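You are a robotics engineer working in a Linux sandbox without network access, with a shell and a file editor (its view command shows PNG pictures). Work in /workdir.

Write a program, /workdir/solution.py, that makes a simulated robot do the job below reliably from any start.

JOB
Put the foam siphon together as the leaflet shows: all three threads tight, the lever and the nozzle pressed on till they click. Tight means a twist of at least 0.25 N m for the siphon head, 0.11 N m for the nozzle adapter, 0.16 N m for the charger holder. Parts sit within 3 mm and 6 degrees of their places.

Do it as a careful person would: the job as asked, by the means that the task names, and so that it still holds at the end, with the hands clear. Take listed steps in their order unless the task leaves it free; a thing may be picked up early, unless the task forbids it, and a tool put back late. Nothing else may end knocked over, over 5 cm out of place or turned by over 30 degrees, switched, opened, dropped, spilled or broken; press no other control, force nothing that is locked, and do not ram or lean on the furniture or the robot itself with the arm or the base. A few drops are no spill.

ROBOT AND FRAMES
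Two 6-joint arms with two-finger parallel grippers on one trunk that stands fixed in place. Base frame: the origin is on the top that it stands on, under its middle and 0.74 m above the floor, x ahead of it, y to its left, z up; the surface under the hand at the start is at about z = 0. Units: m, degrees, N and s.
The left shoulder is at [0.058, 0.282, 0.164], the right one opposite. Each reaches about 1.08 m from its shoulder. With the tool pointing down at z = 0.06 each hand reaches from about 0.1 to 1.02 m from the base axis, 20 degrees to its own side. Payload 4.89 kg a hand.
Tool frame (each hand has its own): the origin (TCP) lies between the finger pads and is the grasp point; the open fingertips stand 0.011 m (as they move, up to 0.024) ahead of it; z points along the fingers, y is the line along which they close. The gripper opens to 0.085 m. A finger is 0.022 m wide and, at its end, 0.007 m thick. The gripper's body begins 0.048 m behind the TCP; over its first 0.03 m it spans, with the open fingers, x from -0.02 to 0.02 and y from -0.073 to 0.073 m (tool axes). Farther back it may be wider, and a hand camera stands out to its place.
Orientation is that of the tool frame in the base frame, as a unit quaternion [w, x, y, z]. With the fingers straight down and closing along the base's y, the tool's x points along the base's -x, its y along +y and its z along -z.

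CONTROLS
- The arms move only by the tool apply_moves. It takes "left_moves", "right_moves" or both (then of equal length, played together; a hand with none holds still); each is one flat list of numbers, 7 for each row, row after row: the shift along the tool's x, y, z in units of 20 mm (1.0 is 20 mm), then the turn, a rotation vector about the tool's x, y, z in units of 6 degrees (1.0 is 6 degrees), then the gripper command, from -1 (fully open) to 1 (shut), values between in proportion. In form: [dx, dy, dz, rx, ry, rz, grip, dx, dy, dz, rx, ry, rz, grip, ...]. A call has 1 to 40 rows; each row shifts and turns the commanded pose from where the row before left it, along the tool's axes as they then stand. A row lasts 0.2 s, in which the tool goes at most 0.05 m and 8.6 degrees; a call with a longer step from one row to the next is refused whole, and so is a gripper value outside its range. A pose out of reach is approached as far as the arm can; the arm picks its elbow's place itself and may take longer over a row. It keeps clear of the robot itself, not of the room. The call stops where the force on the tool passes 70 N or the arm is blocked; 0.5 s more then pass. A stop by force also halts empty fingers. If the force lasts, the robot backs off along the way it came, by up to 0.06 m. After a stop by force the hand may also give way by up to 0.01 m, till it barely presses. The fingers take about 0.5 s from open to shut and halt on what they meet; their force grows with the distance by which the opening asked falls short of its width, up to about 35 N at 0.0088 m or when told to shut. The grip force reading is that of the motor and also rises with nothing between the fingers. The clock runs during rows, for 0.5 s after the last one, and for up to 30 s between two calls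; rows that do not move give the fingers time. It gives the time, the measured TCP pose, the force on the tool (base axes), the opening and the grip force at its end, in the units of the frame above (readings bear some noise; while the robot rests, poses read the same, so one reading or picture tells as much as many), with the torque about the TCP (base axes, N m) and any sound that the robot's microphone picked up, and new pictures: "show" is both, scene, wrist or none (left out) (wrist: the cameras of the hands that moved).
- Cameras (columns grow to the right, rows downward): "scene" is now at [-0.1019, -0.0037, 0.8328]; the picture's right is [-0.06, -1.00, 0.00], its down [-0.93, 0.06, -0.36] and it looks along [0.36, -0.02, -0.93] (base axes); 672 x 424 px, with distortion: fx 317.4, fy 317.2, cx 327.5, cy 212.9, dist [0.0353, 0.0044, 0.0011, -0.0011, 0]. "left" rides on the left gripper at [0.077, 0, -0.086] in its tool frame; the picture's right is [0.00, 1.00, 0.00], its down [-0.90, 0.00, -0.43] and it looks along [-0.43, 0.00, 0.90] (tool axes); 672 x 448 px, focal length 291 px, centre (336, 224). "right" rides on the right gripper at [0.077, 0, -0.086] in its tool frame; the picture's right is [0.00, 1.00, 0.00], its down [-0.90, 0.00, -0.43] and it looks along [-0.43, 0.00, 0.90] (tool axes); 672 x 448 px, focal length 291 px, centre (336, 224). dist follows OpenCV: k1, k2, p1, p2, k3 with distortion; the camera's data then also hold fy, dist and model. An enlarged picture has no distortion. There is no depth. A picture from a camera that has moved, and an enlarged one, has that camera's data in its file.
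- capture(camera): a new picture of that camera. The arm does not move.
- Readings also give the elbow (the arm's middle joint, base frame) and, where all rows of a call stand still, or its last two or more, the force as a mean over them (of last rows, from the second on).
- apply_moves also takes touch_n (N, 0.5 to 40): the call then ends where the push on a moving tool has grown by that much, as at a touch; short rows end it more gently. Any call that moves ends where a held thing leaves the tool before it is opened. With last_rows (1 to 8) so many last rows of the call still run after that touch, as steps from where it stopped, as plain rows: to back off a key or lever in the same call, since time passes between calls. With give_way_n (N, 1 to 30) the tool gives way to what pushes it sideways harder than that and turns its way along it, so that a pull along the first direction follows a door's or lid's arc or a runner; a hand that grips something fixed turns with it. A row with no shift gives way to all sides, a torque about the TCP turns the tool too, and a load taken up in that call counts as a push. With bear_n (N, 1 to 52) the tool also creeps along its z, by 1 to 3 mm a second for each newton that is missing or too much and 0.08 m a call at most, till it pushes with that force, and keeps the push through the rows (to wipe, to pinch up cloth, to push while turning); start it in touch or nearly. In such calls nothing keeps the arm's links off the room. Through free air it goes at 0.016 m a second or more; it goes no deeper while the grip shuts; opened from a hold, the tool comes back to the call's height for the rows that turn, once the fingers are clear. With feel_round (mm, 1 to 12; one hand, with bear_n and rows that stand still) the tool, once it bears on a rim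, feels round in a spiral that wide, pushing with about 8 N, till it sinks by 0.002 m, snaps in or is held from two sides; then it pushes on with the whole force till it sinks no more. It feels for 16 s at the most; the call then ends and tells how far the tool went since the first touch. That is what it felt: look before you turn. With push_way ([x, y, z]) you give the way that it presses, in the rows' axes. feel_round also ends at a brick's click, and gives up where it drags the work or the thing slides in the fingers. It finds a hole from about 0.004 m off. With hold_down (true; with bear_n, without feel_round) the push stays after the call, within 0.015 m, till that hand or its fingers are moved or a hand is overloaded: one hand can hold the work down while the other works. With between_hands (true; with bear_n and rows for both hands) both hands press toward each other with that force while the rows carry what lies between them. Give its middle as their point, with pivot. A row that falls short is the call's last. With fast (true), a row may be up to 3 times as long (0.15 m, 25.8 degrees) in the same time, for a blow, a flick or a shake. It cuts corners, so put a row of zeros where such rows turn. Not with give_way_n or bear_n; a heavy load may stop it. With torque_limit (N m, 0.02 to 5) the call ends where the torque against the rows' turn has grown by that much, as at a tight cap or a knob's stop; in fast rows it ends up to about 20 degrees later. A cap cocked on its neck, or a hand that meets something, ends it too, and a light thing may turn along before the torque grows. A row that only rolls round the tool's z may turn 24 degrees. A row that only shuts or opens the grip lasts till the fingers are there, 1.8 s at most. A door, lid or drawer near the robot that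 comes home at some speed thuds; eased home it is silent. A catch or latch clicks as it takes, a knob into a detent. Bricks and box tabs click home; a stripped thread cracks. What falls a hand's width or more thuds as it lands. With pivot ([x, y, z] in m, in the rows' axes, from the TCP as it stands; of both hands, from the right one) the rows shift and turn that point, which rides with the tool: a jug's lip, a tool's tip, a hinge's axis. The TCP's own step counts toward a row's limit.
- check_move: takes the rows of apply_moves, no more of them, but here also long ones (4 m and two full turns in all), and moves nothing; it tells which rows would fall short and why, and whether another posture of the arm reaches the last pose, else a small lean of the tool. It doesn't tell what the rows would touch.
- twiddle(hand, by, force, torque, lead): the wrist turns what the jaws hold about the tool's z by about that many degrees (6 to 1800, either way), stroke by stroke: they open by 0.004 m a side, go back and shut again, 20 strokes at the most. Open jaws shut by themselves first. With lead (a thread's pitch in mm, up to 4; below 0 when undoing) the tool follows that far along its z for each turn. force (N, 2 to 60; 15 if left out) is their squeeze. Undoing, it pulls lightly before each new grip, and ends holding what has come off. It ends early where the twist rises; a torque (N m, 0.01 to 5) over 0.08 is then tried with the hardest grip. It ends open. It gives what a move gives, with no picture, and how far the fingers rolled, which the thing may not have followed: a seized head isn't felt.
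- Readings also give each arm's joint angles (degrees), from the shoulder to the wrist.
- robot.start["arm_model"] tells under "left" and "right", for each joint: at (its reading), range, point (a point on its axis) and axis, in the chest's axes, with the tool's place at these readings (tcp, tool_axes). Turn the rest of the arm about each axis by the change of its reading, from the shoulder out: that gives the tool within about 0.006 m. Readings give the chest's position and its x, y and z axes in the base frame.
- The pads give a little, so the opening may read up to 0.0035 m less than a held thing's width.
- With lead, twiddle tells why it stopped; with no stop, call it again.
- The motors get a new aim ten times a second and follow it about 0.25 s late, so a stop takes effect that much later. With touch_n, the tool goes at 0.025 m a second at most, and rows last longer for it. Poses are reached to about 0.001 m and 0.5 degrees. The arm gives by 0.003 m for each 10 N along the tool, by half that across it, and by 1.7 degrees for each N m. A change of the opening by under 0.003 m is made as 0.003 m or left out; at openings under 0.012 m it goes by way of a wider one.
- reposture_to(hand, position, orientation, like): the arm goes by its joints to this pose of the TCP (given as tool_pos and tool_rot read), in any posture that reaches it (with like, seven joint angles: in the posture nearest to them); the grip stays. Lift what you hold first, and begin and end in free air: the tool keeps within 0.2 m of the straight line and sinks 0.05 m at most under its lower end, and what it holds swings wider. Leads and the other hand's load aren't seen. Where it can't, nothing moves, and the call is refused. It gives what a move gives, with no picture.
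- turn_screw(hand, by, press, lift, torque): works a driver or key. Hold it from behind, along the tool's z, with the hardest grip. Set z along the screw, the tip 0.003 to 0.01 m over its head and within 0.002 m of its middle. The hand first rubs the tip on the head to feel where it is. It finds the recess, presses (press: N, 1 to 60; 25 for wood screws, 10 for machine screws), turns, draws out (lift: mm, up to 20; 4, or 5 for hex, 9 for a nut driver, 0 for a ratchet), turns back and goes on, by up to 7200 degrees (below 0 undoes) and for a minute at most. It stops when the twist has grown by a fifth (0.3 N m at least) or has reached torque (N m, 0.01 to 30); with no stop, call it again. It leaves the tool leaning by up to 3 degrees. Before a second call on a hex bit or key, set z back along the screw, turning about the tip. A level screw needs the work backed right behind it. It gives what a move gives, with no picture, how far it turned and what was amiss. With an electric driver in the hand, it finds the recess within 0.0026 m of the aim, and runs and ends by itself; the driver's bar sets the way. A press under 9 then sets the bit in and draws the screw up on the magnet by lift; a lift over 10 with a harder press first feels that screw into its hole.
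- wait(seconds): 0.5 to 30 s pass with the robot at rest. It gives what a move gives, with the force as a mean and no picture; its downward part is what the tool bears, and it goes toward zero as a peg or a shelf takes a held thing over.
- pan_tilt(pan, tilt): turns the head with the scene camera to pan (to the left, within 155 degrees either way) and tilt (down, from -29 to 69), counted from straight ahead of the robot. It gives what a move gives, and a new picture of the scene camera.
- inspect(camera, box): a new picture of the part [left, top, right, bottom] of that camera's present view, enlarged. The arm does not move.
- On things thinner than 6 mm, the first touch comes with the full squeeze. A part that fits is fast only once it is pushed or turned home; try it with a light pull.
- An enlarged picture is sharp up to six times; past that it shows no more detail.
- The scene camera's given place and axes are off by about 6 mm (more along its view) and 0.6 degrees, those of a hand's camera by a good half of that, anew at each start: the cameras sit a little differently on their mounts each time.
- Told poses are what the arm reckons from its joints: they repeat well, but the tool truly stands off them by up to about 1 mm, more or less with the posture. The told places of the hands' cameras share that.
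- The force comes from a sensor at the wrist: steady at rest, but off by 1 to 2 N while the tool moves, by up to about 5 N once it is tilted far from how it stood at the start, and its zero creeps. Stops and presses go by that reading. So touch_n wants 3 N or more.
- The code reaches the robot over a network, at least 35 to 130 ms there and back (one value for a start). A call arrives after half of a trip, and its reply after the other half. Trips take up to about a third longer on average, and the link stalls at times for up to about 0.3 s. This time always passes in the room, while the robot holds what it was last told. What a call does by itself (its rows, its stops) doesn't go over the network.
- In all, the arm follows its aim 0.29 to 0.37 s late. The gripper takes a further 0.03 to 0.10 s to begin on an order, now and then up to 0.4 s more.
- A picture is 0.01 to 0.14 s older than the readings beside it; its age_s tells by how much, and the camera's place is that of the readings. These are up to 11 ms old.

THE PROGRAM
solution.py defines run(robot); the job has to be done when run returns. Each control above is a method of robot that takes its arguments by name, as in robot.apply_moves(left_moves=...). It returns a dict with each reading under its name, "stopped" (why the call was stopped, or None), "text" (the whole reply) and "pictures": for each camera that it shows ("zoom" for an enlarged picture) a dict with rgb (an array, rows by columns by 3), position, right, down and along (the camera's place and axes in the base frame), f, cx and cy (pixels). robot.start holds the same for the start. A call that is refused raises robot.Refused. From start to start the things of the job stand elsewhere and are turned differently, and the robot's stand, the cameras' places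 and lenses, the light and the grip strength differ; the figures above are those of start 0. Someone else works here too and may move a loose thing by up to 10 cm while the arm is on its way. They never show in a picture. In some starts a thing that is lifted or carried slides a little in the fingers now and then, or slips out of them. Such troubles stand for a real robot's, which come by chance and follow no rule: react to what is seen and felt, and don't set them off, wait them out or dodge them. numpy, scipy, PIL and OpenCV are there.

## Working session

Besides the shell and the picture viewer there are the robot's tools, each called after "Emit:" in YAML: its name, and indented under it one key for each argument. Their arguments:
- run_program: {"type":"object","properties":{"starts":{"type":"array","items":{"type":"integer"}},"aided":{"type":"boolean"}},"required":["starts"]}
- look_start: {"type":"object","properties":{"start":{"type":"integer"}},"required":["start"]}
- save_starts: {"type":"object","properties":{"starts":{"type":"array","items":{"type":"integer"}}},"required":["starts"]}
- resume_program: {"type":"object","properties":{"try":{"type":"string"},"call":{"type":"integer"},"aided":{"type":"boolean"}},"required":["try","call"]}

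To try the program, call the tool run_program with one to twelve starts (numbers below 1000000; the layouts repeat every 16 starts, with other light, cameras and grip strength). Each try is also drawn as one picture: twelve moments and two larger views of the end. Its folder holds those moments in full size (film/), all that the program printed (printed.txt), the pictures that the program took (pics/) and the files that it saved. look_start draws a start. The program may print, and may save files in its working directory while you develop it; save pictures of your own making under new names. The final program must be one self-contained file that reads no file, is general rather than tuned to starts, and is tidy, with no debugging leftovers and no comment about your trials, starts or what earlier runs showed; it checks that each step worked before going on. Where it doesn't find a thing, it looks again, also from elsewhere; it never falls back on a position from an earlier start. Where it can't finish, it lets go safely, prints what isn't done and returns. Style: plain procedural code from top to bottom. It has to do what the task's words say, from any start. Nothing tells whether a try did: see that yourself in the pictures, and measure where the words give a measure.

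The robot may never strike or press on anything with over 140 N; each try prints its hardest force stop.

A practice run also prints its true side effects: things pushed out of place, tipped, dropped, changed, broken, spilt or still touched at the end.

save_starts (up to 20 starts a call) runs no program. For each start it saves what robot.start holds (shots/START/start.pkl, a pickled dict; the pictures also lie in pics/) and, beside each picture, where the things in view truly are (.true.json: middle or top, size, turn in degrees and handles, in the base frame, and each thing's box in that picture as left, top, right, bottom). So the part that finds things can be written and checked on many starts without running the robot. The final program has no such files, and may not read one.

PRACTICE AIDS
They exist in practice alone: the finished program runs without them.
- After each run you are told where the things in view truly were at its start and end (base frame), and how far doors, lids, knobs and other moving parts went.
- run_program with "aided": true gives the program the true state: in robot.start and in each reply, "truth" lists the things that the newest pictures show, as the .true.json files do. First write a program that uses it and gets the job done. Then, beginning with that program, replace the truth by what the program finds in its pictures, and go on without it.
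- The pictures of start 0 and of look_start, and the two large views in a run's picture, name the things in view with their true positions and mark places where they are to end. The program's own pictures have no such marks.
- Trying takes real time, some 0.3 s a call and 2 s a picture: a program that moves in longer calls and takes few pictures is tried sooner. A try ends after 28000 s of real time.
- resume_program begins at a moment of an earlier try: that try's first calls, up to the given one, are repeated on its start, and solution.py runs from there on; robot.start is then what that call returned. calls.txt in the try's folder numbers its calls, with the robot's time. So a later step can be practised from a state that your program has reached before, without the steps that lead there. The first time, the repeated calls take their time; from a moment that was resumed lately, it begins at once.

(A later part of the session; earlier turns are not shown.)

Emit:
run_program:
  starts: [14,15,16,17,18,19,20,21,25,26,24,27]
  aided: true

```text
start 14: the program ran to its end; ended at 2111 s after 770 calls; force stops 0; side effects: none; picture: runs/049_start14/film.png
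truly, at the start (base frame, m): siphon bottle middle [0.39, 0.045, 0.073], turned -85.0 degrees; infusion sieve middle [0.375, 0.146, 0.022], turned 72.0 degrees; head gasket middle [0.24, 0.15, 0.023], turned 90.0 degrees; piston valve middle [0.434, 0.275, 0.012], turned 21.0 degrees; gas charger middle [0.225, 0.055, 0.033], turned 53.0 degrees; siphon head middle [0.168, 0.295, 0.028], turned -51.0 degrees; nozzle adapter middle [0.082, -0.055, 0.011], turned -90.0 degrees; siphon lever middle [0.158, -0.073, 0.008], turned 102.0 degrees; charger holder middle [0.392, -0.237, 0.015], turned -33.0 degrees; foam nozzle middle [0.256, -0.268, 0.008], turned 118.0 degrees; siphon leaflet middle [0.581, 0.01, 0.133], turned -84.0 degrees; gun valve middle [0.348, -0.401, 0.029], turned 90.0 degrees; gun valve middle [0.348, -0.449, 0.029], turned 90.0 degrees; gun valve middle [0.303, -0.401, 0.029], turned 90.0 degrees; soda gun leaflet middle [0.579, -0.64, 0.133], turned -90.0 degrees; sieve rack middle [0.28, 0.195, 0.017], turned -90.0 degrees
truly, at the end (base frame, m): siphon bottle middle [0.39, 0.045, 0.073], turned -85.0 degrees; infusion sieve middle [0.388, 0.044, 0.14], turned 152.0 degrees; head gasket middle [0.24, 0.15, 0.023], turned 90.0 degrees; piston valve middle [0.434, 0.275, 0.012], turned 21.0 degrees; gas charger middle [0.225, 0.055, 0.033], turned 53.0 degrees; siphon head middle [0.168, 0.295, 0.028], turned -51.0 degrees; nozzle adapter middle [0.082, -0.055, 0.011], turned -90.0 degrees; siphon lever middle [0.158, -0.073, 0.008], turned 102.0 degrees; charger holder middle [0.392, -0.237, 0.015], turned -33.0 degrees; foam nozzle middle [0.256, -0.268, 0.008], turned 118.0 degrees
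Not done: sieve, gasket, head, valve, adapter, lever, charger, holder, nozzle
calls 770 real 1669

start 15: the program ran to its end; ended at 1442 s after 700 calls; force stops 0; side effects: none; picture: runs/049_start15/film.png
truly, at the start (base frame, m): siphon bottle middle [0.392, 0.075, 0.073], turned 34.0 degrees; infusion sieve middle [0.232, 0.092, 0.018], turned -85.0 degrees; head gasket middle [0.26, 0.213, 0.023], turned 68.0 degrees; gas charger middle [0.236, -0.259, 0.033], turned -57.0 degrees; siphon head middle [0.367, 0.308, 0.036], turned 16.0 degrees; nozzle adapter middle [0.414, -0.161, 0.011], turned -104.0 degrees; siphon lever middle [0.304, 0.031, 0.008], turned -8.0 degrees; charger holder middle [0.268, -0.166, 0.023], turned -99.0 degrees; foam nozzle middle [0.403, -0.078, 0.008], turned -90.0 degrees; siphon leaflet middle [0.554, 0.071, 0.133], turned -93.0 degrees; sieve rack middle [0.314, 0.24, 0.017], turned -112.0 degrees; soda gun leaflet middle [0.579, -0.64, 0.133], turned -90.0 degrees; gun valve middle [0.347, -0.401, 0.029], turned 90.0 degrees; gun valve middle [0.347, -0.449, 0.029], turned 90.0 degrees
truly, at the end (base frame, m): siphon bottle middle [0.393, 0.072, 0.073], turned 34.0 degrees; infusion sieve middle [0.393, 0.072, 0.14], turned -109.0 degrees; head gasket middle [0.393, 0.073, 0.15], turned 91.0 degrees; piston valve middle [0.378, 0.074, 0.18], turned -27.0 degrees; gas charger middle [0.409, 0.07, 0.2], turned -12.0 degrees; siphon head middle [0.393, 0.072, 0.162], turned -10.0 degrees; nozzle adapter middle [0.378, 0.075, 0.189], turned 67.0 degrees; siphon lever middle [0.384, 0.035, 0.169], turned -10.0 degrees; charger holder middle [0.408, 0.07, 0.21], turned 46.0 degrees; foam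 nozzle middle [0.378, 0.075, 0.218], turned 58.0 degrees
calls 700 real 2132

start 16: the program ran to its end; ended at 1385 s after 659 calls; force stops 0; side effects: none; picture: runs/049_start16/film.png
truly, at the start (base frame, m): siphon bottle middle [0.295, 0.043, 0.073], turned -170.0 degrees; infusion sieve middle [0.38, 0.203, 0.018], turned -84.0 degrees; head gasket middle [0.24, 0.15, 0.023], turned 90.0 degrees; piston valve middle [0.178, 0.19, 0.012], turned 179.0 degrees; gas charger middle [0.144, -0.162, 0.033], turned 38.0 degrees; siphon head middle [0.087, 0.148, 0.028], turned 38.0 degrees; nozzle adapter middle [0.205, -0.216, 0.011], turned 28.0 degrees; siphon lever middle [0.406, 0.116, 0.008], turned -36.0 degrees; charger holder middle [0.161, 0.053, 0.015], turned -117.0 degrees; foam nozzle middle [0.111, -0.018, 0.008], turned 63.0 degrees; siphon leaflet middle [0.587, 0.032, 0.133], turned -90.0 degrees; gun valve middle [0.347, -0.401, 0.029], turned 90.0 degrees; charger rack middle [0.32, -0.138, 0.019], turned -123.0 degrees; gun valve middle [0.302, -0.401, 0.029], turned 90.0 degrees; gun valve middle [0.347, -0.449, 0.029], turned 90.0 degrees; gun valve middle [0.302, -0.449, 0.029], turned 90.0 degrees
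truly, at the end (base frame, m): siphon bottle middle [0.295, 0.041, 0.073], turned -175.0 degrees; infusion sieve middle [0.295, 0.041, 0.14], turned -109.0 degrees; head gasket middle [0.294, 0.041, 0.15], turned 103.0 degrees; piston valve middle [0.28, 0.043, 0.18], turned 118.0 degrees; siphon head middle [0.295, 0.041, 0.162], turned -9.0 degrees; nozzle adapter middle [0.28, 0.043, 0.189], turned -59.0 degrees; siphon lever middle [0.286, 0.003, 0.169], turned -8.0 degrees; charger holder middle [0.31, 0.039, 0.21], turned 129.0 degrees; foam nozzle middle [0.28, 0.043, 0.218], turned -137.0 degrees
calls 659 real 2129

start 17: the program ran to its end; ended at 3391 s after 1369 calls; force stops 0; side effects: none; picture: runs/049_start17/film.png
truly, at the start (base frame, m): siphon bottle middle [0.324, 0.107, 0.073], turned -35.0 degrees; infusion sieve middle [0.413, 0.099, 0.018], turned -95.0 degrees; head gasket middle [0.248, 0.212, 0.023], turned 98.0 degrees; piston valve middle [0.126, 0.272, 0.012], turned -165.0 degrees; gas charger middle [0.401, 0.204, 0.033], turned 72.0 degrees; nozzle adapter middle [0.055, 0.072, 0.011], turned -172.0 degrees; siphon lever middle [0.196, -0.121, 0.006], turned 122.0 degrees; charger holder middle [0.131, 0.087, 0.015], turned -27.0 degrees; foam nozzle middle [0.401, -0.177, 0.008], turned 123.0 degrees; siphon leaflet middle [0.588, 0.215, 0.133], turned -100.0 degrees; charger rack middle [0.302, -0.065, 0.019], turned -79.0 degrees
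truly, at the end (base frame, m): siphon bottle middle [0.324, 0.107, 0.073], turned -33.0 degrees; gas charger middle [0.326, 0.091, 0.2], turned -147.0 degrees; siphon head middle [0.324, 0.107, 0.162], turned -85.0 degrees; nozzle adapter middle [0.323, 0.122, 0.189], turned 38.0 degrees; siphon lever middle [0.285, 0.107, 0.169], turned -85.0 degrees; charger holder middle [0.625, -0.235, 0.015], turned -158.0 degrees; foam nozzle middle [0.374, -0.272, 0.008], turned -122.0 degrees
Not done: holder, nozzle
calls 1369 real 3205

start 18: the program ran to its end; ended at 2261 s after 950 calls; force stops 0; side effects: none; picture: runs/049_start18/film.png
truly, at the start (base frame, m): siphon bottle middle [0.308, 0.015, 0.073], turned 38.0 degrees; infusion sieve middle [0.088, 0.142, 0.018], turned -42.0 degrees; head gasket middle [0.221, 0.162, 0.023], turned 94.0 degrees; gas charger middle [0.154, 0.007, 0.033], turned -37.0 degrees; siphon head middle [-0.005, 0.213, 0.028], turned 9.0 degrees; nozzle adapter middle [0.088, -0.035, 0.011], turned -100.0 degrees; siphon lever middle [0.219, 0.077, 0.008], turned -85.0 degrees; charger holder middle [0.083, -0.107, 0.015], turned -89.0 degrees; foam nozzle middle [0.366, -0.129, 0.008], turned -40.0 degrees; siphon leaflet middle [0.535, 0.144, 0.133], turned -83.0 degrees; soda gun leaflet middle [0.529, -0.64, 0.133], turned -90.0 degrees; sieve rack middle [0.258, 0.21, 0.017], turned -86.0 degrees; gun valve middle [0.297, -0.401, 0.029], turned 90.0 degrees
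truly, at the end (base frame, m): siphon bottle middle [0.308, 0.014, 0.073], turned 38.0 degrees; piston valve middle [0.295, 0.02, 0.18], turned 157.0 degrees; gas charger middle [0.321, 0.008, 0.2], turned -26.0 degrees; siphon head middle [0.308, 0.014, 0.162], turned -26.0 degrees; nozzle adapter middle [0.294, 0.021, 0.189], turned -83.0 degrees; siphon lever middle [0.289, -0.02, 0.169], turned -24.0 degrees; charger holder middle [0.322, 0.007, 0.21], turned -17.0 degrees; foam nozzle middle [0.294, 0.021, 0.218], turned 44.0 degrees
calls 950 real 3231

start 19: the program ran to its end; ended at 1980 s after 857 calls; force stops 0; side effects: none; picture: runs/049_start19/film.png
truly, at the start (base frame, m): siphon bottle middle [0.125, 0.1, 0.073], turned -168.0 degrees; infusion sieve middle [0.13, 0.295, 0.018], turned 37.0 degrees; head gasket middle [0.249, 0.277, 0.023], turned 96.0 degrees; gas charger middle [0.216, 0.182, 0.033], turned 176.0 degrees; siphon head middle [0.399, 0.172, 0.028], turned 87.0 degrees; nozzle adapter middle [0.217, -0.178, 0.011], turned -90.0 degrees; siphon lever middle [0.391, -0.149, 0.008], turned 33.0 degrees; charger holder middle [0.228, 0.095, 0.015], turned -78.0 degrees; foam nozzle middle [0.312, 0.077, 0.008], turned -11.0 degrees; siphon leaflet middle [0.562, 0.093, 0.133], turned -92.0 degrees; charger rack middle [0.302, -0.037, 0.019], turned -89.0 degrees
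truly, at the end (base frame, m): siphon bottle middle [0.177, -0.049, 0.073], turned -176.0 degrees; infusion sieve middle [0.176, -0.048, 0.14], turned 11.0 degrees; head gasket middle [0.176, -0.049, 0.15], turned 70.0 degrees; piston valve middle [0.177, -0.064, 0.18], turned 34.0 degrees; gas charger middle [0.177, -0.034, 0.2], turned 149.0 degrees; siphon head middle [0.177, -0.049, 0.162], turned 89.0 degrees; nozzle adapter middle [0.176, -0.064, 0.189], turned -57.0 degrees; siphon lever middle [0.215, -0.052, 0.169], turned 90.0 degrees; charger holder middle [0.177, -0.034, 0.21], turned -120.0 degrees; foam nozzle middle [0.176, -0.064, 0.218], turned -21.0 degrees
calls 857 real 2785

start 20: the program ran to its end; ended at 1385 s after 646 calls; force stops 0; side effects: none; picture: runs/049_start20/film.png
truly, at the start (base frame, m): siphon bottle middle [0.297, 0.049, 0.073], turned 14.0 degrees; infusion sieve middle [0.158, -0.071, 0.018], turned -141.0 degrees; head gasket middle [0.23, 0.144, 0.023], turned 88.0 degrees; piston valve middle [0.323, -0.015, 0.012], turned -67.0 degrees; gas charger middle [0.08, -0.245, 0.033], turned -94.0 degrees; siphon head middle [0.142, 0.287, 0.028], turned -141.0 degrees; nozzle adapter middle [0.198, -0.257, 0.011], turned 59.0 degrees; siphon lever middle [0.345, -0.067, 0.016], turned -121.0 degrees; charger holder middle [0.403, -0.168, 0.023], turned -134.0 degrees; foam nozzle middle [0.177, 0.056, 0.008], turned 108.0 degrees; siphon leaflet middle [0.571, 0.148, 0.133], turned -99.0 degrees; gun valve middle [0.348, -0.449, 0.029], turned 90.0 degrees; gun valve middle [0.348, -0.401, 0.029], turned 90.0 degrees; soda gun leaflet middle [0.579, -0.64, 0.133], turned -90.0 degrees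; gun valve middle [0.303, -0.449, 0.029], turned 90.0 degrees; gun valve middle [0.303, -0.401, 0.029], turned 90.0 degrees
truly, at the end (base frame, m): siphon bottle middle [0.296, 0.049, 0.073], turned 15.0 degrees; infusion sieve middle [0.296, 0.049, 0.14], turned -161.0 degrees; head gasket middle [0.297, 0.049, 0.15], turned 95.0 degrees; piston valve middle [0.312, 0.046, 0.18], turned -86.0 degrees; gas charger middle [0.281, 0.051, 0.2], turned -58.0 degrees; siphon head middle [0.296, 0.049, 0.162], turned 171.0 degrees; nozzle adapter middle [0.311, 0.046, 0.189], turned 70.0 degrees; siphon lever middle [0.305, 0.086, 0.169], turned 172.0 degrees; charger holder middle [0.281, 0.051, 0.21], turned 113.0 degrees; foam nozzle middle [0.311, 0.046, 0.218], turned 60.0 degrees
calls 646 real 2192

start 21: the program ran to its end; ended at 1685 s after 787 calls; force stops 0; side effects: none; picture: runs/049_start21/film.png
truly, at the start (base frame, m): siphon bottle middle [0.384, -0.08, 0.073], turned -28.0 degrees; infusion sieve middle [0.159, 0.126, 0.018], turned 176.0 degrees; head gasket middle [0.267, 0.126, 0.023], turned 74.0 degrees; piston valve middle [0.318, 0.219, 0.02], turned 33.0 degrees; gas charger middle [0.159, -0.116, 0.041], turned 47.0 degrees; siphon head middle [0.025, 0.223, 0.028], turned 179.0 degrees; nozzle adapter middle [0.292, -0.238, 0.011], turned -161.0 degrees; siphon lever middle [0.16, -0.219, 0.008], turned -10.0 degrees; charger holder middle [0.253, -0.058, 0.023], turned 99.0 degrees; foam nozzle middle [0.244, -0.173, 0.014], turned -27.0 degrees; siphon leaflet middle [0.576, 0.057, 0.133], turned -98.0 degrees; soda gun leaflet middle [0.579, -0.64, 0.133], turned -90.0 degrees; sieve rack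 middle [0.318, 0.158, 0.017], turned -106.0 degrees; gun valve middle [0.347, -0.449, 0.029], turned 90.0 degrees
truly, at the end (base frame, m): siphon bottle middle [0.387, -0.081, 0.073], turned -31.0 degrees; infusion sieve middle [0.387, -0.081, 0.14], turned 132.0 degrees; head gasket middle [0.386, -0.081, 0.15], turned 61.0 degrees; piston valve middle [0.393, -0.095, 0.18], turned -122.0 degrees; siphon head middle [0.387, -0.081, 0.162], turned 113.0 degrees; nozzle adapter middle [0.392, -0.095, 0.189], turned 0.0 degrees; siphon lever middle [0.423, -0.068, 0.169], turned 113.0 degrees; charger holder middle [0.381, -0.067, 0.21], turned 10.0 degrees; foam nozzle middle [0.393, -0.095, 0.218], turned -7.0 degrees
calls 787 real 2417

start 25: the program ran to its end; ended at 1357 s after 646 calls; force stops 0; side effects: none; picture: runs/049_start25/film.png
truly, at the start (base frame, m): siphon bottle middle [0.133, 0.097, 0.073], turned -48.0 degrees; infusion sieve middle [0.106, -0.038, 0.018], turned -101.0 degrees; head gasket middle [0.24, 0.05, 0.023], turned 90.0 degrees; piston valve middle [0.274, 0.239, 0.012], turned 147.0 degrees; gas charger middle [0.232, -0.088, 0.033], turned 40.0 degrees; siphon head middle [0.309, -0.059, 0.028], turned -78.0 degrees; nozzle adapter middle [0.142, -0.146, 0.011], turned 62.0 degrees; siphon lever middle [0.415, -0.055, 0.008], turned 38.0 degrees; charger holder middle [0.296, -0.415, 0.015], turned -13.0 degrees; foam nozzle middle [0.178, -0.051, 0.008], turned 24.0 degrees; siphon leaflet middle [0.578, -0.12, 0.133], turned -91.0 degrees; gun valve middle [0.347, -0.501, 0.029], turned 90.0 degrees; gun valve middle [0.302, -0.501, 0.029], turned 90.0 degrees; gun valve middle [0.347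, -0.549, 0.029], turned 90.0 degrees; charger rack middle [0.28, -0.235, 0.019], turned -90.0 degrees; sieve rack middle [0.28, 0.095, 0.017], turned -90.0 degrees
truly, at the end (base frame, m): siphon bottle middle [0.4, 0.156, 0.073], turned -74.0 degrees; infusion sieve middle [0.4, 0.156, 0.14], turned -90.0 degrees; head gasket middle [0.4, 0.156, 0.15], turned 79.0 degrees; piston valve middle [0.399, 0.171, 0.18], turned 136.0 degrees; gas charger middle [0.401, 0.141, 0.2], turned 75.0 degrees; siphon head middle [0.4, 0.156, 0.162], turned -88.0 degrees; nozzle adapter middle [0.4, 0.171, 0.189], turned 124.0 degrees; siphon lever middle [0.361, 0.158, 0.169], turned -88.0 degrees; charger holder middle [0.401, 0.141, 0.21], turned -114.0 degrees; foam nozzle middle [0.4, 0.171, 0.218], turned 20.0 degrees
calls 646 real 2185

start 26: the program ran to its end; ended at 1496 s after 684 calls; force stops 0; side effects: none; picture: runs/049_start26/film.png
truly, at the start (base frame, m): siphon bottle middle [0.024, 0.172, 0.073], turned 8.0 degrees; infusion sieve middle [0.128, 0.158, 0.018], turned -9.0 degrees; head gasket middle [0.24, 0.25, 0.023], turned 90.0 degrees; piston valve middle [0.389, 0.448, 0.012], turned 71.0 degrees; gas charger middle [0.396, 0.058, 0.033], turned 27.0 degrees; siphon head middle [0.246, 0.149, 0.028], turned 82.0 degrees; nozzle adapter middle [0.351, 0.05, 0.018], turned 168.0 degrees; siphon lever middle [0.37, 0.129, 0.008], turned 35.0 degrees; charger holder middle [0.11, 0.078, 0.015], turned -83.0 degrees; foam nozzle middle [0.106, 0.217, 0.008], turned -153.0 degrees; siphon leaflet middle [0.56, 0.102, 0.133], turned -90.0 degrees; sieve rack middle [0.28, 0.295, 0.017], turned -90.0 degrees; charger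 rack middle [0.28, -0.035, 0.019], turned -90.0 degrees
truly, at the end (base frame, m): siphon bottle middle [0.302, -0.165, 0.073], turned -9.0 degrees; infusion sieve middle [0.301, -0.166, 0.14], turned -65.0 degrees; head gasket middle [0.302, -0.166, 0.15], turned -32.0 degrees; gas charger middle [0.317, -0.161, 0.2], turned 16.0 degrees; siphon head middle [0.302, -0.165, 0.162], turned 16.0 degrees; nozzle adapter middle [0.288, -0.169, 0.189], turned -133.0 degrees; siphon lever middle [0.31, -0.203, 0.169], turned 16.0 degrees; charger holder middle [0.317, -0.161, 0.21], turned 23.0 degrees; foam nozzle middle [0.288, -0.169, 0.218], turned 87.0 degrees
calls 684 real 2327

start 24: the program ran to its end; ended at 1506 s after 684 calls; force stops 0; side effects: none; picture: runs/049_start24/film.png
truly, at the start (base frame, m): siphon bottle middle [0.307, -0.05, 0.073], turned 176.0 degrees; infusion sieve middle [0.185, -0.062, 0.018], turned -40.0 degrees; head gasket middle [0.281, 0.093, 0.023], turned 79.0 degrees; piston valve middle [0.333, 0.135, 0.02], turned -163.0 degrees; gas charger middle [0.367, -0.404, 0.033], turned 147.0 degrees; siphon head middle [0.135, 0.105, 0.028], turned 146.0 degrees; nozzle adapter middle [0.065, -0.068, 0.011], turned 82.0 degrees; siphon lever middle [0.102, -0.255, 0.008], turned 150.0 degrees; charger holder middle [0.157, -0.273, 0.023], turned 65.0 degrees; foam nozzle middle [0.38, -0.081, 0.008], turned 95.0 degrees; soda gun leaflet middle [0.579, -0.74, 0.133], turned -90.0 degrees; siphon leaflet middle [0.595, -0.078, 0.133], turned -85.0 degrees; valve rack middle [0.28, -0.525, 0.008], turned -90.0 degrees; sieve rack middle [0.329, 0.129, 0.017], turned -101.0 degrees; gun valve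 middle [0.213, -0.549, 0.029], turned 90.0 degrees; thumb nut middle [0.21, -0.618, 0.01], turned 90.0 degrees
truly, at the end (base frame, m): siphon bottle middle [0.307, -0.051, 0.073], turned 177.0 degrees; infusion sieve middle [0.307, -0.051, 0.14], turned -77.0 degrees; head gasket middle [0.307, -0.051, 0.15], turned 67.0 degrees; piston valve middle [0.302, -0.065, 0.18], turned 159.0 degrees; siphon head middle [0.307, -0.051, 0.162], turned 72.0 degrees; nozzle adapter middle [0.303, -0.065, 0.189], turned 44.0 degrees; siphon lever middle [0.343, -0.065, 0.169], turned 73.0 degrees; charger holder middle [0.312, -0.036, 0.21], turned 114.0 degrees; foam nozzle middle [0.303, -0.065, 0.218], turned 134.0 degrees
calls 684 real 2335

start 27: the program ran to its end; ended at 1547 s after 709 calls; force stops 0; side effects: none; picture: runs/049_start27/film.png
truly, at the start (base frame, m): siphon bottle middle [0.139, -0.14, 0.073], turned -173.0 degrees; infusion sieve middle [0.094, 0.264, 0.018], turned -172.0 degrees; head gasket middle [0.24, 0.15, 0.023], turned 90.0 degrees; piston valve middle [0.334, 0.076, 0.012], turned -59.0 degrees; gas charger middle [0.443, -0.077, 0.033], turned 177.0 degrees; siphon head middle [0.136, -0.008, 0.028], turned -58.0 degrees; nozzle adapter middle [0.474, -0.195, 0.011], turned 12.0 degrees; siphon lever middle [0.359, -0.026, 0.008], turned 180.0 degrees; charger holder middle [0.269, -0.112, 0.023], turned -12.0 degrees; foam nozzle middle [0.409, 0.137, 0.008], turned -103.0 degrees; siphon leaflet middle [0.583, 0.052, 0.133], turned -88.0 degrees; gun valve middle [0.347, -0.401, 0.029], turned 90.0 degrees; gun valve middle [0.347, -0.449, 0.029], turned 90.0 degrees; gun valve middle [0.302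, -0.401, 0.029], turned 90.0 degrees; gun valve middle [0.302, -0.449, 0.029], turned 90.0 degrees; sieve rack middle [0.28, 0.195, 0.017], turned -90.0 degrees
truly, at the end (base frame, m): siphon bottle middle [0.258, -0.002, 0.073], turned -146.0 degrees; head gasket middle [0.257, -0.002, 0.15], turned 67.0 degrees; piston valve middle [0.261, 0.013, 0.18], turned -20.0 degrees; gas charger middle [0.254, -0.016, 0.2], turned 174.0 degrees; siphon head middle [0.258, -0.002, 0.162], turned -105.0 degrees; nozzle adapter middle [0.262, 0.013, 0.189], turned 175.0 degrees; siphon lever middle [0.221, 0.011, 0.169], turned -104.0 degrees; charger holder middle [0.254, -0.016, 0.21], turned 48.0 degrees; foam nozzle middle [0.262, 0.013, 0.218], turned -179.0 degrees
calls 709 real 2330
```

```bash
cd /workdir; ls; ls dev; wc -l dev/p*.py
```

```text
__pycache__
dev
pics
runs
shots
solution.py
start0
base.py
build.sh
cache
d1.py
dbg.py
ed.py
geo.py
kin.py
kinall.sh
lg.sh
mc.py
mc2.py
mcsum.py
mont.py
off.py
old
old_sift.py
p0_head.py
p1_shapes.py
p2_arm.py
p3_move.py
p4_camera.py
p5_look.py
p6_find.py
p7_grasp.py
p8_build.py
show.py
t1.py
t_survey.py
   95 dev/p0_head.py
  124 dev/p1_shapes.py
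  108 dev/p2_arm.py
  256 dev/p3_move.py
  213 dev/p4_camera.py
  193 dev/p5_look.py
  129 dev/p6_find.py
  406 dev/p7_grasp.py
  453 dev/p8_build.py
 1977 total
```

```bash
cd /workdir; cat dev/p8_build.py
```

```text
# ---------------------------------------------------------------- building

def seat(base, x, y, mouth, rest, home, pitch=0.0, torque=0.0):
    """Where a part goes on its base (mm): its foot passes the mouth, comes to rest, and is screwed or pressed home."""
    return SimpleNamespace(base=base, axis=shift(x / 1000, y / 1000, 0), mouth=mouth / 1000, rest=rest / 1000,
                           home=home / 1000, pitch=pitch / 1000, torque=torque)


SEATS = {"sieve": seat("bottle", 0, 0, 146, 122, 122),
         "gasket": seat("sieve", 0, 0, 36, 26.5, 26.5),
         "head": seat("bottle", 0, 0, 158, 140, 134.3, 2, 0.25),
         "valve": seat("head", -15.3, 0, 48, 34, 34),
         "adapter": seat("head", -15.3, 0, 58, 41.5, 37, 1.5, 0.11),
         "lever": seat("head", -3, -20.5, 42, 35.2, 34),
         "charger": seat("head", 15, 0, 56, 34, 34),
         "holder": seat("head", 15, 0, 100, 52, 46, 1.5, 0.16),
         "nozzle": seat("adapter", 0, 0, 36, 31, 26)}
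STROKE_ROOM = 0.007
ANY_SPIN = range(0, 360, 6)


def on_axis(name, height, spin=0):
    """The pose of a part at some height on the axis of its seat. Only the lever's spin counts from its base."""
    place = SEATS[name]
    foot = W.pose[place.base] @ place.axis @ shift(0, 0, height)
    return (foot if name == "lever" else shift(*foot[:3, 3])) @ turn("z", spin)


def height_of(name):
    return W.pose[name][2, 3] - on_axis(name, 0)[2, 3]


def seat_at(name, height):
    """Note that a part is on the axis of its seat, at this height."""
    W.pose[name] = on_axis(name, height, 0 if name == "lever" else heading(W.pose[name][:3, 0]))


def move_siphon(change):
    for name in W.built:
        W.pose[name] = change @ W.pose[name]


def siphon_top():
    balls = balls_of(W.built)
    return balls[balls[:, 2] > 0.135]


def siphon_views(hand):
    """Enlarged views of the siphon's top from where a hand is and, if there is room, from farther round."""
    start, axis = W.tool[hand], shift(*W.pose["bottle"][:3, 3])
    balls, load, views = obstacles(hand), load_of(hand), []
    for spin in (75, -75, 50, -50, 30, -30):
        pose = axis @ turn("z", spin) @ inverse(axis) @ start
        way = tool_line(hand, start, pose)
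        if way and all(clearance(hand, q, W.opening[hand], balls, load) > 0.01 for q in way):
            straight(hand, pose)
            views.append(zoom(hand, siphon_top(), 0.012))
            straight(hand, start)
            break
    return views + [zoom(hand, siphon_top(), 0.012)]


def siphon_seen(views, spins=(0, 6, -6), covers=()):
    """Measure where the siphon's top is and how its head is turned. Tells whether it is there."""
    headed = "head" in W.built
    top = shift(*W.pose["bottle"][:2, 3], 0.17 if headed else 0.15)
    siphon = joined({name: inverse(top) @ W.pose[name] for name in W.built}, covers)
    blockers = balls_of(set(W.pose) - set(W.built))
    guess, _ = max((search(siphon, top @ turn("z", spin), views, grid(0.001, 0.008, 0.008), 0.001, blockers)
                    for spin in (spins if headed else [0])), key=lambda result: result[1])
    spread = (0.003, 0.003, 0.001 if len(views) > 1 else 0.00002, 0.5, 0.5, 3 if headed else 0.01)
    pose, agreement = fit(siphon, guess, views, spread, FINE, blockers)
    if agreement > 0.3:
        move_siphon(on_table(pose) @ inverse(on_table(top)))
    note("siphon", len(views), round(agreement, 2), mm(inverse(top) @ pose), views=views)  #D
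    return agreement > 0.3


def find_siphon():
    for hand, pose in hunt("bottle"):
        if pose[2, 2] > 0.95:
            move_siphon(shift(*(pose[:2, 3] - W.pose["bottle"][:2, 3]), 0))
            if view_from(hand, siphon_top(), 0.18, (0, 15)) and siphon_seen(siphon_views(hand), ANY_SPIN):
                return
    raise Trouble("the bottle is nowhere to be seen standing")


def ways_to_hold(hand):
    """Poses in which a hand can hold the bottle from the side with its camera underneath, each with its room."""
    balls = obstacles(hand, (), PARKED)
    poses = [shift(*W.pose["bottle"][:2, 3], height) @ turn("z", yaw) @ turn("y", -tilt) @ DOWN @ shift(0, 0, -0.01)
             for tilt, height in ((72, 0.08), (70, 0.095), (62, 0.06), (58, 0.085)) for yaw in range(0, 360, 12)]
    gaps = [min(room(hand, pose @ way, FULL_OPENING, balls) for way in (np.eye(4), BACK)) for pose in poses]
    return [(poses[i], gaps[i]) for i in np.argsort(gaps)[::-1] if gaps[i] > 0.005]


def straight_grasp(name):
    return grasps(PINCHES[name][0], 0)[0]


def room_to_work(hand, name, other_q=None):
    """What a hand must not meet while it works on a part; it may come close to the rest of the siphon."""
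    return np.vstack([obstacles(hand, W.built, other_q), balls_of(set(W.built) - {name}) - (0, 0, 0, 0.002)])


def free_stroke(hand, name, balls):
    """The first and last spin of the longest clockwise stroke that has room, up to half a turn."""
    opening, grasp, best, run = PINCHES[name][0].width + STROKE_ROOM, straight_grasp(name), [0], []
    for spin in range(360, -361, -10):
        q = joints_for(hand, on_axis(name, SEATS[name].home, spin) @ grasp)
        if q is None or abs(q[5]) > 160 or clearance(hand, q, opening, balls) < 0.001:
            run = []
        else:
            run = (run + [spin])[-19:]
        best = run if len(run) > len(best) else best
    return best[0], best[-1]


def hover_height(name):
    """A height on its axis at which a part passes over all of the siphon."""
    over = balls_of(["bottle", *W.built])[:, 2].max() + 0.03 - on_axis(name, 0)[2, 3]
    return max(SEATS[name].mouth + 0.05, over)


def work_plans(hand, name, steady):
    """The ways to work on a part's seat with one hand, while the other holds the bottle if that is called for."""
    other, place = OTHER[hand], SEATS[name]
    grasp = inverse(W.grip[hand]) if W.held[hand] else straight_grasp(name)
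    opening = PINCHES[name][0].width + STROKE_ROOM
    holds = ways_to_hold(other) if steady or place.rest > place.home else []
    for hold, ease in holds + [(None, -0.02)] * (not place.torque):
        balls = room_to_work(hand, name, PARKED if hold is None else joints_for(other, hold))
        stroke = np.subtract(*free_stroke(hand, name, balls)) if place.torque else 180
        other_arm = arm_balls(other, PARKED if hold is None else joints_for(other, hold), 0.058)
        for spin in [] if stroke < 25 else [0] if name == "lever" else range(0, 360, 10 if name == "nozzle" else 20):
            down = on_axis(name, place.mouth + 0.005 if name == "gasket" else place.home, spin) @ grasp
            hover = on_axis(name, hover_height(name), spin) @ grasp @ shift(-0.04, 0, 0)
            q, q_hover = joints_for(hand, down), joints_for(hand, hover)
            if q is not None and q_hover is not None and np.abs(q - q_hover).max() < 40:
                gaps = clearance(hand, q, opening, balls), clearance(hand, q_hover, opening, balls, load_of(hand))
                if gaps[0] > 0.001 and gaps[1] > 0.005:
                    apart = gap_to_rods(*arm_rods(hand, q_hover)[:2], other_arm)[:8].min()
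                    merit = 0.6 * stroke + 20000 * min(gaps[0], 0.004) + 2000 * min(gaps[1], 0.02)
                    merit += 4000 * min(ease, 0.02) + 1500 * min(apart, 0.12) - 0.2 * abs(q[5])
                    yield SimpleNamespace(merit=merit, hand=hand, spin=spin, hover=hover, hold=hold)


def hold_bottle(hand, pose):
    reach_in(hand, pose, 0.05)
    W.holder = hand
    set_fingers(hand, 0)
    if abs(W.opening[hand] - 0.057) > 0.004:
        raise Trouble(f"the fingers closed to {W.opening[hand]:.3f} m on the bottle")


def release_bottle():
    if W.holder:
        let_go(W.holder, FULL_OPENING)
        W.holder = None


def look_at_siphon(hand, hover):
    """Measure the siphon from over it. Tells whether it still stands about where it did."""
    stand = W.pose["bottle"][:3, 3].copy()
    if not reached(hand, hover):
        park(OTHER[hand])
        travel(hand, hover)
    if not siphon_seen([zoom(hand, siphon_top(), 0.012)]) and not siphon_seen(siphon_views(hand), ANY_SPIN):
        find_siphon()
    return np.linalg.norm(W.pose["bottle"][:3, 3] - stand) < 0.006


def take_places(name, plan):
    """Bring one hand over a part's seat and, if the plan has it so, the other one to the bottle."""
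    hand, other, stand = plan.hand, OTHER[plan.hand], W.pose["bottle"][:3, 3].copy()
    note("plan", name, hand, plan.spin, plan.hold is not None)  #D
    if plan.hold is None:
        park(other)
    if not look_at_siphon(hand, plan.hover):
        raise Trouble("the siphon has been moved")
    if plan.hold is not None:
        hold = shift(*(W.pose["bottle"][:3, 3] - stand)) @ plan.hold
        set_fingers(other, FULL_OPENING)
        if not reached(other, hold @ BACK):
            park(hand)
            travel(other, hold @ BACK)
        hold_bottle(other, hold)
    travel(hand, plan.hover)
    if not siphon_seen(siphon_views(hand)):
        raise Trouble("the siphon can't be made out")


def get_ready(name, steady):
    """Find and take up places for work on a part's seat, with the hand that has the part if one does. Gives the plan."""
    hands = [hand for hand in HANDS if W.held[hand]] or HANDS
    for tries in range(6):
        plans = sorted((plan for hand in hands for plan in work_plans(hand, name, steady)), key=lambda plan: -plan.merit)
        if not plans:
            break
        plan = plans[W.dice.integers(1 + min(tries + W.tries, 3) * len(plans) // 4)]
        if attempt(take_places, name, plan):
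            return plan
        release_bottle()
        if name not in W.built and not W.held[plan.hand]:
            raise Trouble(f"the {name} has to be fetched again")
    raise Trouble(f"no room to work on the {name}")


def put_in(name, plan):
    """Lower the held part into its seat and let it go. The gasket is let go just over its collar."""
    hand, place = plan.hand, SEATS[name]
    check_load(hand)

    def tool_at(height):
        return on_axis(name, height, plan.spin) @ inverse(W.grip[hand])

    lowest = place.rest - 0.003
    if name == "gasket":
        lowest = place.mouth + 0.001 - min(0, apply(inverse(W.grip[hand]), (0, 0, fingertip(W.opening[hand])))[2])
    straight(hand, tool_at(hover_height(name)))
    straight(hand, tool_at(place.mouth + 0.025))
    straight(hand, tool_at(max(place.mouth + 0.003, lowest)), touch_n=4)
    W.heard = ""
    straight(hand, tool_at(lowest), 0.002, touch_n=4)
    note("in", name, mm(inverse(on_axis(name, 0, plan.spin)) @ W.pose[name]))  #D
    if height_of(name) > max(place.rest, lowest) + 0.003 and W.holder:
        play(hand, [], 4, bear_n=10, feel_round=3, push_way=(W.tool[hand][:3, :3].T @ -UP).tolist())
        note("felt", name, mm(inverse(on_axis(name, 0, plan.spin)) @ W.pose[name]), extra())  #D
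    if height_of(name) > max(place.rest, lowest) + 0.003:
        straight(hand, tool_at(hover_height(name)))
        raise Trouble(f"the {name} caught on a rim")
    let_go(hand, STROKE_ROOM)
    W.built.append(name)
    seat_at(name, place.rest)


def square_up(hand):
    """From several sides, centre the gasket by closing the fingers on the bottle's neck, and nudge it down its collar."""
    set_fingers(hand, 0.068)
    done = []
    for pose in by_effort(hand, [on_axis("sieve", 0.141 + fingertip(0.045), spin) @ DOWN for spin in range(0, 360, 30)]):
        if (all(abs(pose[:3, 1] @ other[:3, 1]) < 0.6 for other in done)
                and room(hand, pose, 0.068, obstacles(hand)) > 0.001 and reached(hand, pose @ BACK)):
            reach_in(hand, pose)
            set_fingers(hand, 0.0447)
            note("squared", W.opening[hand], W.reply[hand + "_gripper_force"])  #D
            let_go(hand, 0.023)
            done.append(pose)
    for pose in done[:-3:-1]:
        set_fingers(hand, 0.035)
        travel(hand, pose @ BACK)
        straight(hand, raised(pose, 0.028))
        straight(hand, raised(pose, 0.012), 0.002, touch_n=5)
        note("nudged", mm(inverse(pose) @ W.tool[hand]), W.reply[hand + "_contact_force"])  #D
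        straight(hand, pose @ BACK)


def sits_in_place(name, views):
    """Whether the views show a part where it is thought to sit on the siphon."""
    covers = [other for other in W.built if other != name]
    part = joined({other: inverse(W.pose[name]) @ W.pose[other] for other in W.built}, covers)
    blockers = balls_of(set(W.pose) - set(W.built))
    guesses = W.pose[name], search(part, W.pose[name], views, grid(0.0005, 0, 0, 0.008), 0.001, blockers)[0]
    fits = [fit(part, guess, views, (0.0007, 0.0007, 0.002, 2, 2, 1), FINE[1:], blockers) for guess in guesses]
    pose, agreement = fits[int(fits[1][1] > fits[0][1] + 0.08)]
    distance, degrees = miss(W.pose[name], pose)
    note("seat", name, np.round([a for _, a in fits], 2), mm(inverse(W.pose[name]) @ pose), views=views)  #D
    return agreement > 0.25 and distance < 0.003 and degrees < 6


def seen_seated(hand, name):
    """Look at a part that has been put in, in doubt also from other sides. Tells whether it sits in its place."""
    spins, covers = (ANY_SPIN, []) if name == "head" else ((0, 6, -6), [name])
    views = siphon_views(hand)
    while not (siphon_seen(views[-2:], spins, covers) and sits_in_place(name, views[-2:])):
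        if len(views) > 3 or not view_from(hand, siphon_top(), 0.18, (15, 30), views):
            return False
        views.append(zoom(hand, siphon_top(), 0.012))
    return True


def roll(hand, degrees, rate, drop=0.0, regrip=True, rest=0, **options):
    """Set the fingers as asked and roll the tool, clockwise as seen from above. Gives how far it got."""
    before, count = W.q[hand][5], int(np.ceil(abs(degrees) / rate))
    step = np.array([0, 0, drop, 0, 0, np.radians(degrees)]) / count
    send(hand, [0 * step] * regrip + [step] * count + [0 * step] * rest, **options)
    return abs(W.q[hand][5] - before)


def new_stroke(hand, name, first):
    """Roll the open fingers back to where the strokes begin; they shut as the next one does."""
    W.asked[hand] = PINCHES[name][0].width + STROKE_ROOM
    if abs(W.q[hand][5] - first) > 2:
        roll(hand, -abs(W.q[hand][5] - first), 24, rest=1)
    W.asked[hand] = 0


def run_down(hand, name, first, length):
    """Turn a part down its thread, quickly till near the end, and up to where the twist rises."""
    place, jams = SEATS[name], 0
    left = 360 * (height_of(name) - place.home) / place.pitch
    while left > -720:
        new_stroke(hand, name, first)
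        degrees, rate, limit = (min(length, left - 60), 24, 0.16) if left > 90 else (length, 8, 0.1)
        left -= roll(hand, degrees, rate, place.pitch * degrees / 360 * (left > -100), torque_limit=limit)
        note("stroke", round(left), W.reply[hand + "_moment"], W.reply[hand + "_contact_force"], W.opening[hand], extra()[:60], quiet=not W.reply["stopped"])  #D
        seat_at(name, place.home + place.pitch * max(left, 0) / 360)
        jams += bool(W.reply["stopped"])
        if abs(W.opening[hand] - PINCHES[name][0].width) > 0.004:
            break
        if W.reply["stopped"] and (left < 200 or jams > 4):
            return
    raise Trouble(f"the {name} doesn't take the thread")


def tighten(hand, name, first, length):
    """Turn a part on by small steps, till the twist is well over what the job asks."""
    torque, strongest = SEATS[name].torque, 0.0
    curve = []  #D
    for _ in range(2 + 100 // length):
        new_stroke(hand, name, first)
        idle = W.reply[hand + "_moment"][2]
        set_fingers(hand, 0)
        while strongest < 2.2 * torque and abs(W.q[hand][5] - first) < min(length - 4, 70):
            roll(hand, 2.5, 2.5, regrip=False, rest=2)
            strongest = max(strongest, W.reply[hand + "_moment"][2] - idle)
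            curve.append(round(W.reply[hand + "_moment"][2] - idle, 2))  #D
        if strongest > 1.6 * torque:
            break
    note("tight", name, *curve)  #D
    if strongest < 1.25 * torque:
        raise Trouble(f"the {name} isn't tight")


def screw(hand, name):
    """Screw a part home, stroke by stroke."""
    begins, ends = free_stroke(hand, name, room_to_work(hand, name))
    if begins - ends < 20:
        raise Trouble(f"no room to turn the {name}")
    start = on_axis(name, height_of(name), begins) @ straight_grasp(name)
    set_fingers(hand, PINCHES[name][0].width + STROKE_ROOM)
    travel(hand, start @ BACK)
    reach_in(hand, start)
    first = W.q[hand][5]
    try:
        run_down(hand, name, first, begins - ends)
        tighten(hand, name, first, begins - ends)
    finally:
        let_go(hand, STROKE_ROOM)


def press(hand, name, spin):
    """Press a part home with the shut fingertips, as hard as it takes to click."""
    top = height_of(name) + SHAPES[name].solids[0].box[1, 2]
    above = on_axis(name, top + 0.004 + fingertip(0), spin) @ shift(0, 0.6 * straight_grasp(name)[1, 3], 0)
    above[:3, :3] = above[:3, :3] @ straight_grasp(name)[:3, :3]
    set_fingers(hand, 0)
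    travel(hand, above @ shift(0, 0, -0.04))
    reach_in(hand, above, 0.02)
    for force, step in ((18, 0.001), (30, 0.001), (40, 0.001), (40, 0.0025)):
        straight(hand, above @ shift(0, 0, 0.024), step, touch_n=force)
        note("press", force, mm(inverse(above) @ W.tool[hand])[2], W.heard)  #D
        if "snap" in W.heard:
            break
    straight(hand, above @ BACK)
    if "snap" not in W.heard:
        raise Trouble(f"the {name} didn't click")


def hands_for_head(spot):
    """How many of the hands could screw the head onto a bottle at this spot."""
    stand, W.pose["bottle"] = W.pose["bottle"], shift(*spot[:2], 0)
    count = sum(any(work_plans(hand, "head", True)) for hand in HANDS)
    W.pose["bottle"] = stand
    return count


def stand_bottle():
    """See that the bottle stands in front of the robot, where both arms have room to work on it."""
    if "bottle" not in W.pose or W.tries:
        locate("bottle", HANDS)
    place = middle_of("bottle")
    if place[0] < 0.17 or W.pose["bottle"][2, 2] < 0.99 or not hands_for_head(place):
        parts = balls_of(PARTS[1:]) + (0, 0, 0, 0.04)
        spots = sorted(free_spots("bottle", (0.3, 0), 0.04, parts)[:12], key=hands_for_head, reverse=True)
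        note("spots", np.round(spots[:3], 2)[:, :2].tolist())  #D
        lay_down(pick_up("bottle", HANDS)[0], spots)
        locate("bottle", HANDS)
    if W.pose["bottle"][2, 2] < 0.99:
        raise Trouble("the bottle has fallen over")
    W.pose["bottle"] = shift(*W.pose["bottle"][:2, 3], 0)
    W.built.append("bottle")


def add_part(name):
    """Do one step of the leaflet, or what is left of it. After a failure, the other hand steadies the bottle."""
    place, steady = SEATS[name], W.tries > 0 and name != "gasket"
    if name not in W.built:
        fetch(name, [hand for hand in HANDS if any(work_plans(hand, name, steady))] or HANDS)
    plan = get_ready(name, steady)
    if name not in W.built:
        put_in(name, plan)
        if name == "gasket":
            truth_here(plan.hand, "gasket", "sieve")  #D
            square_up(plan.hand)
        if not seen_seated(plan.hand, name):
            W.built.remove(name)
            raise Trouble(f"the {name} doesn't sit in its seat")
    if place.rest > place.home:
        if place.torque:
            screw(plan.hand, name)
        elif "snap" not in W.heard:
            press(plan.hand, name, plan.spin)
        seat_at(name, place.home)
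        if not seen_seated(plan.hand, name):
            raise Trouble(f"the {name} isn't home")
    release_bottle()


def clear_hands():
    """Let go of all that is held, safely, and take both arms out of the way."""
    release_bottle()
    for hand in HANDS:
        if W.held[hand]:
            attempt(park, OTHER[hand])
            attempt(lay_down, hand)
    for hand in HANDS:
        attempt(park, hand)


def build():
    """Go through the leaflet's steps, each with several tries. Gives those that are not done."""
    for name in PARTS:
        for W.tries in range(10):
            note("start", name, W.tries, save=not W.tries)  #D
            if attempt(stand_bottle) if name == "bottle" else attempt(add_part, name):
                break
            clear_hands()
        else:
            return PARTS[PARTS.index(name):]
    return ()


def run(robot):
    begin(robot)
    survey()
    undone = build()
    clear_hands()
    note("end", undone)  #D
    if undone:
        print("Not done:", ", ".join(undone))
```

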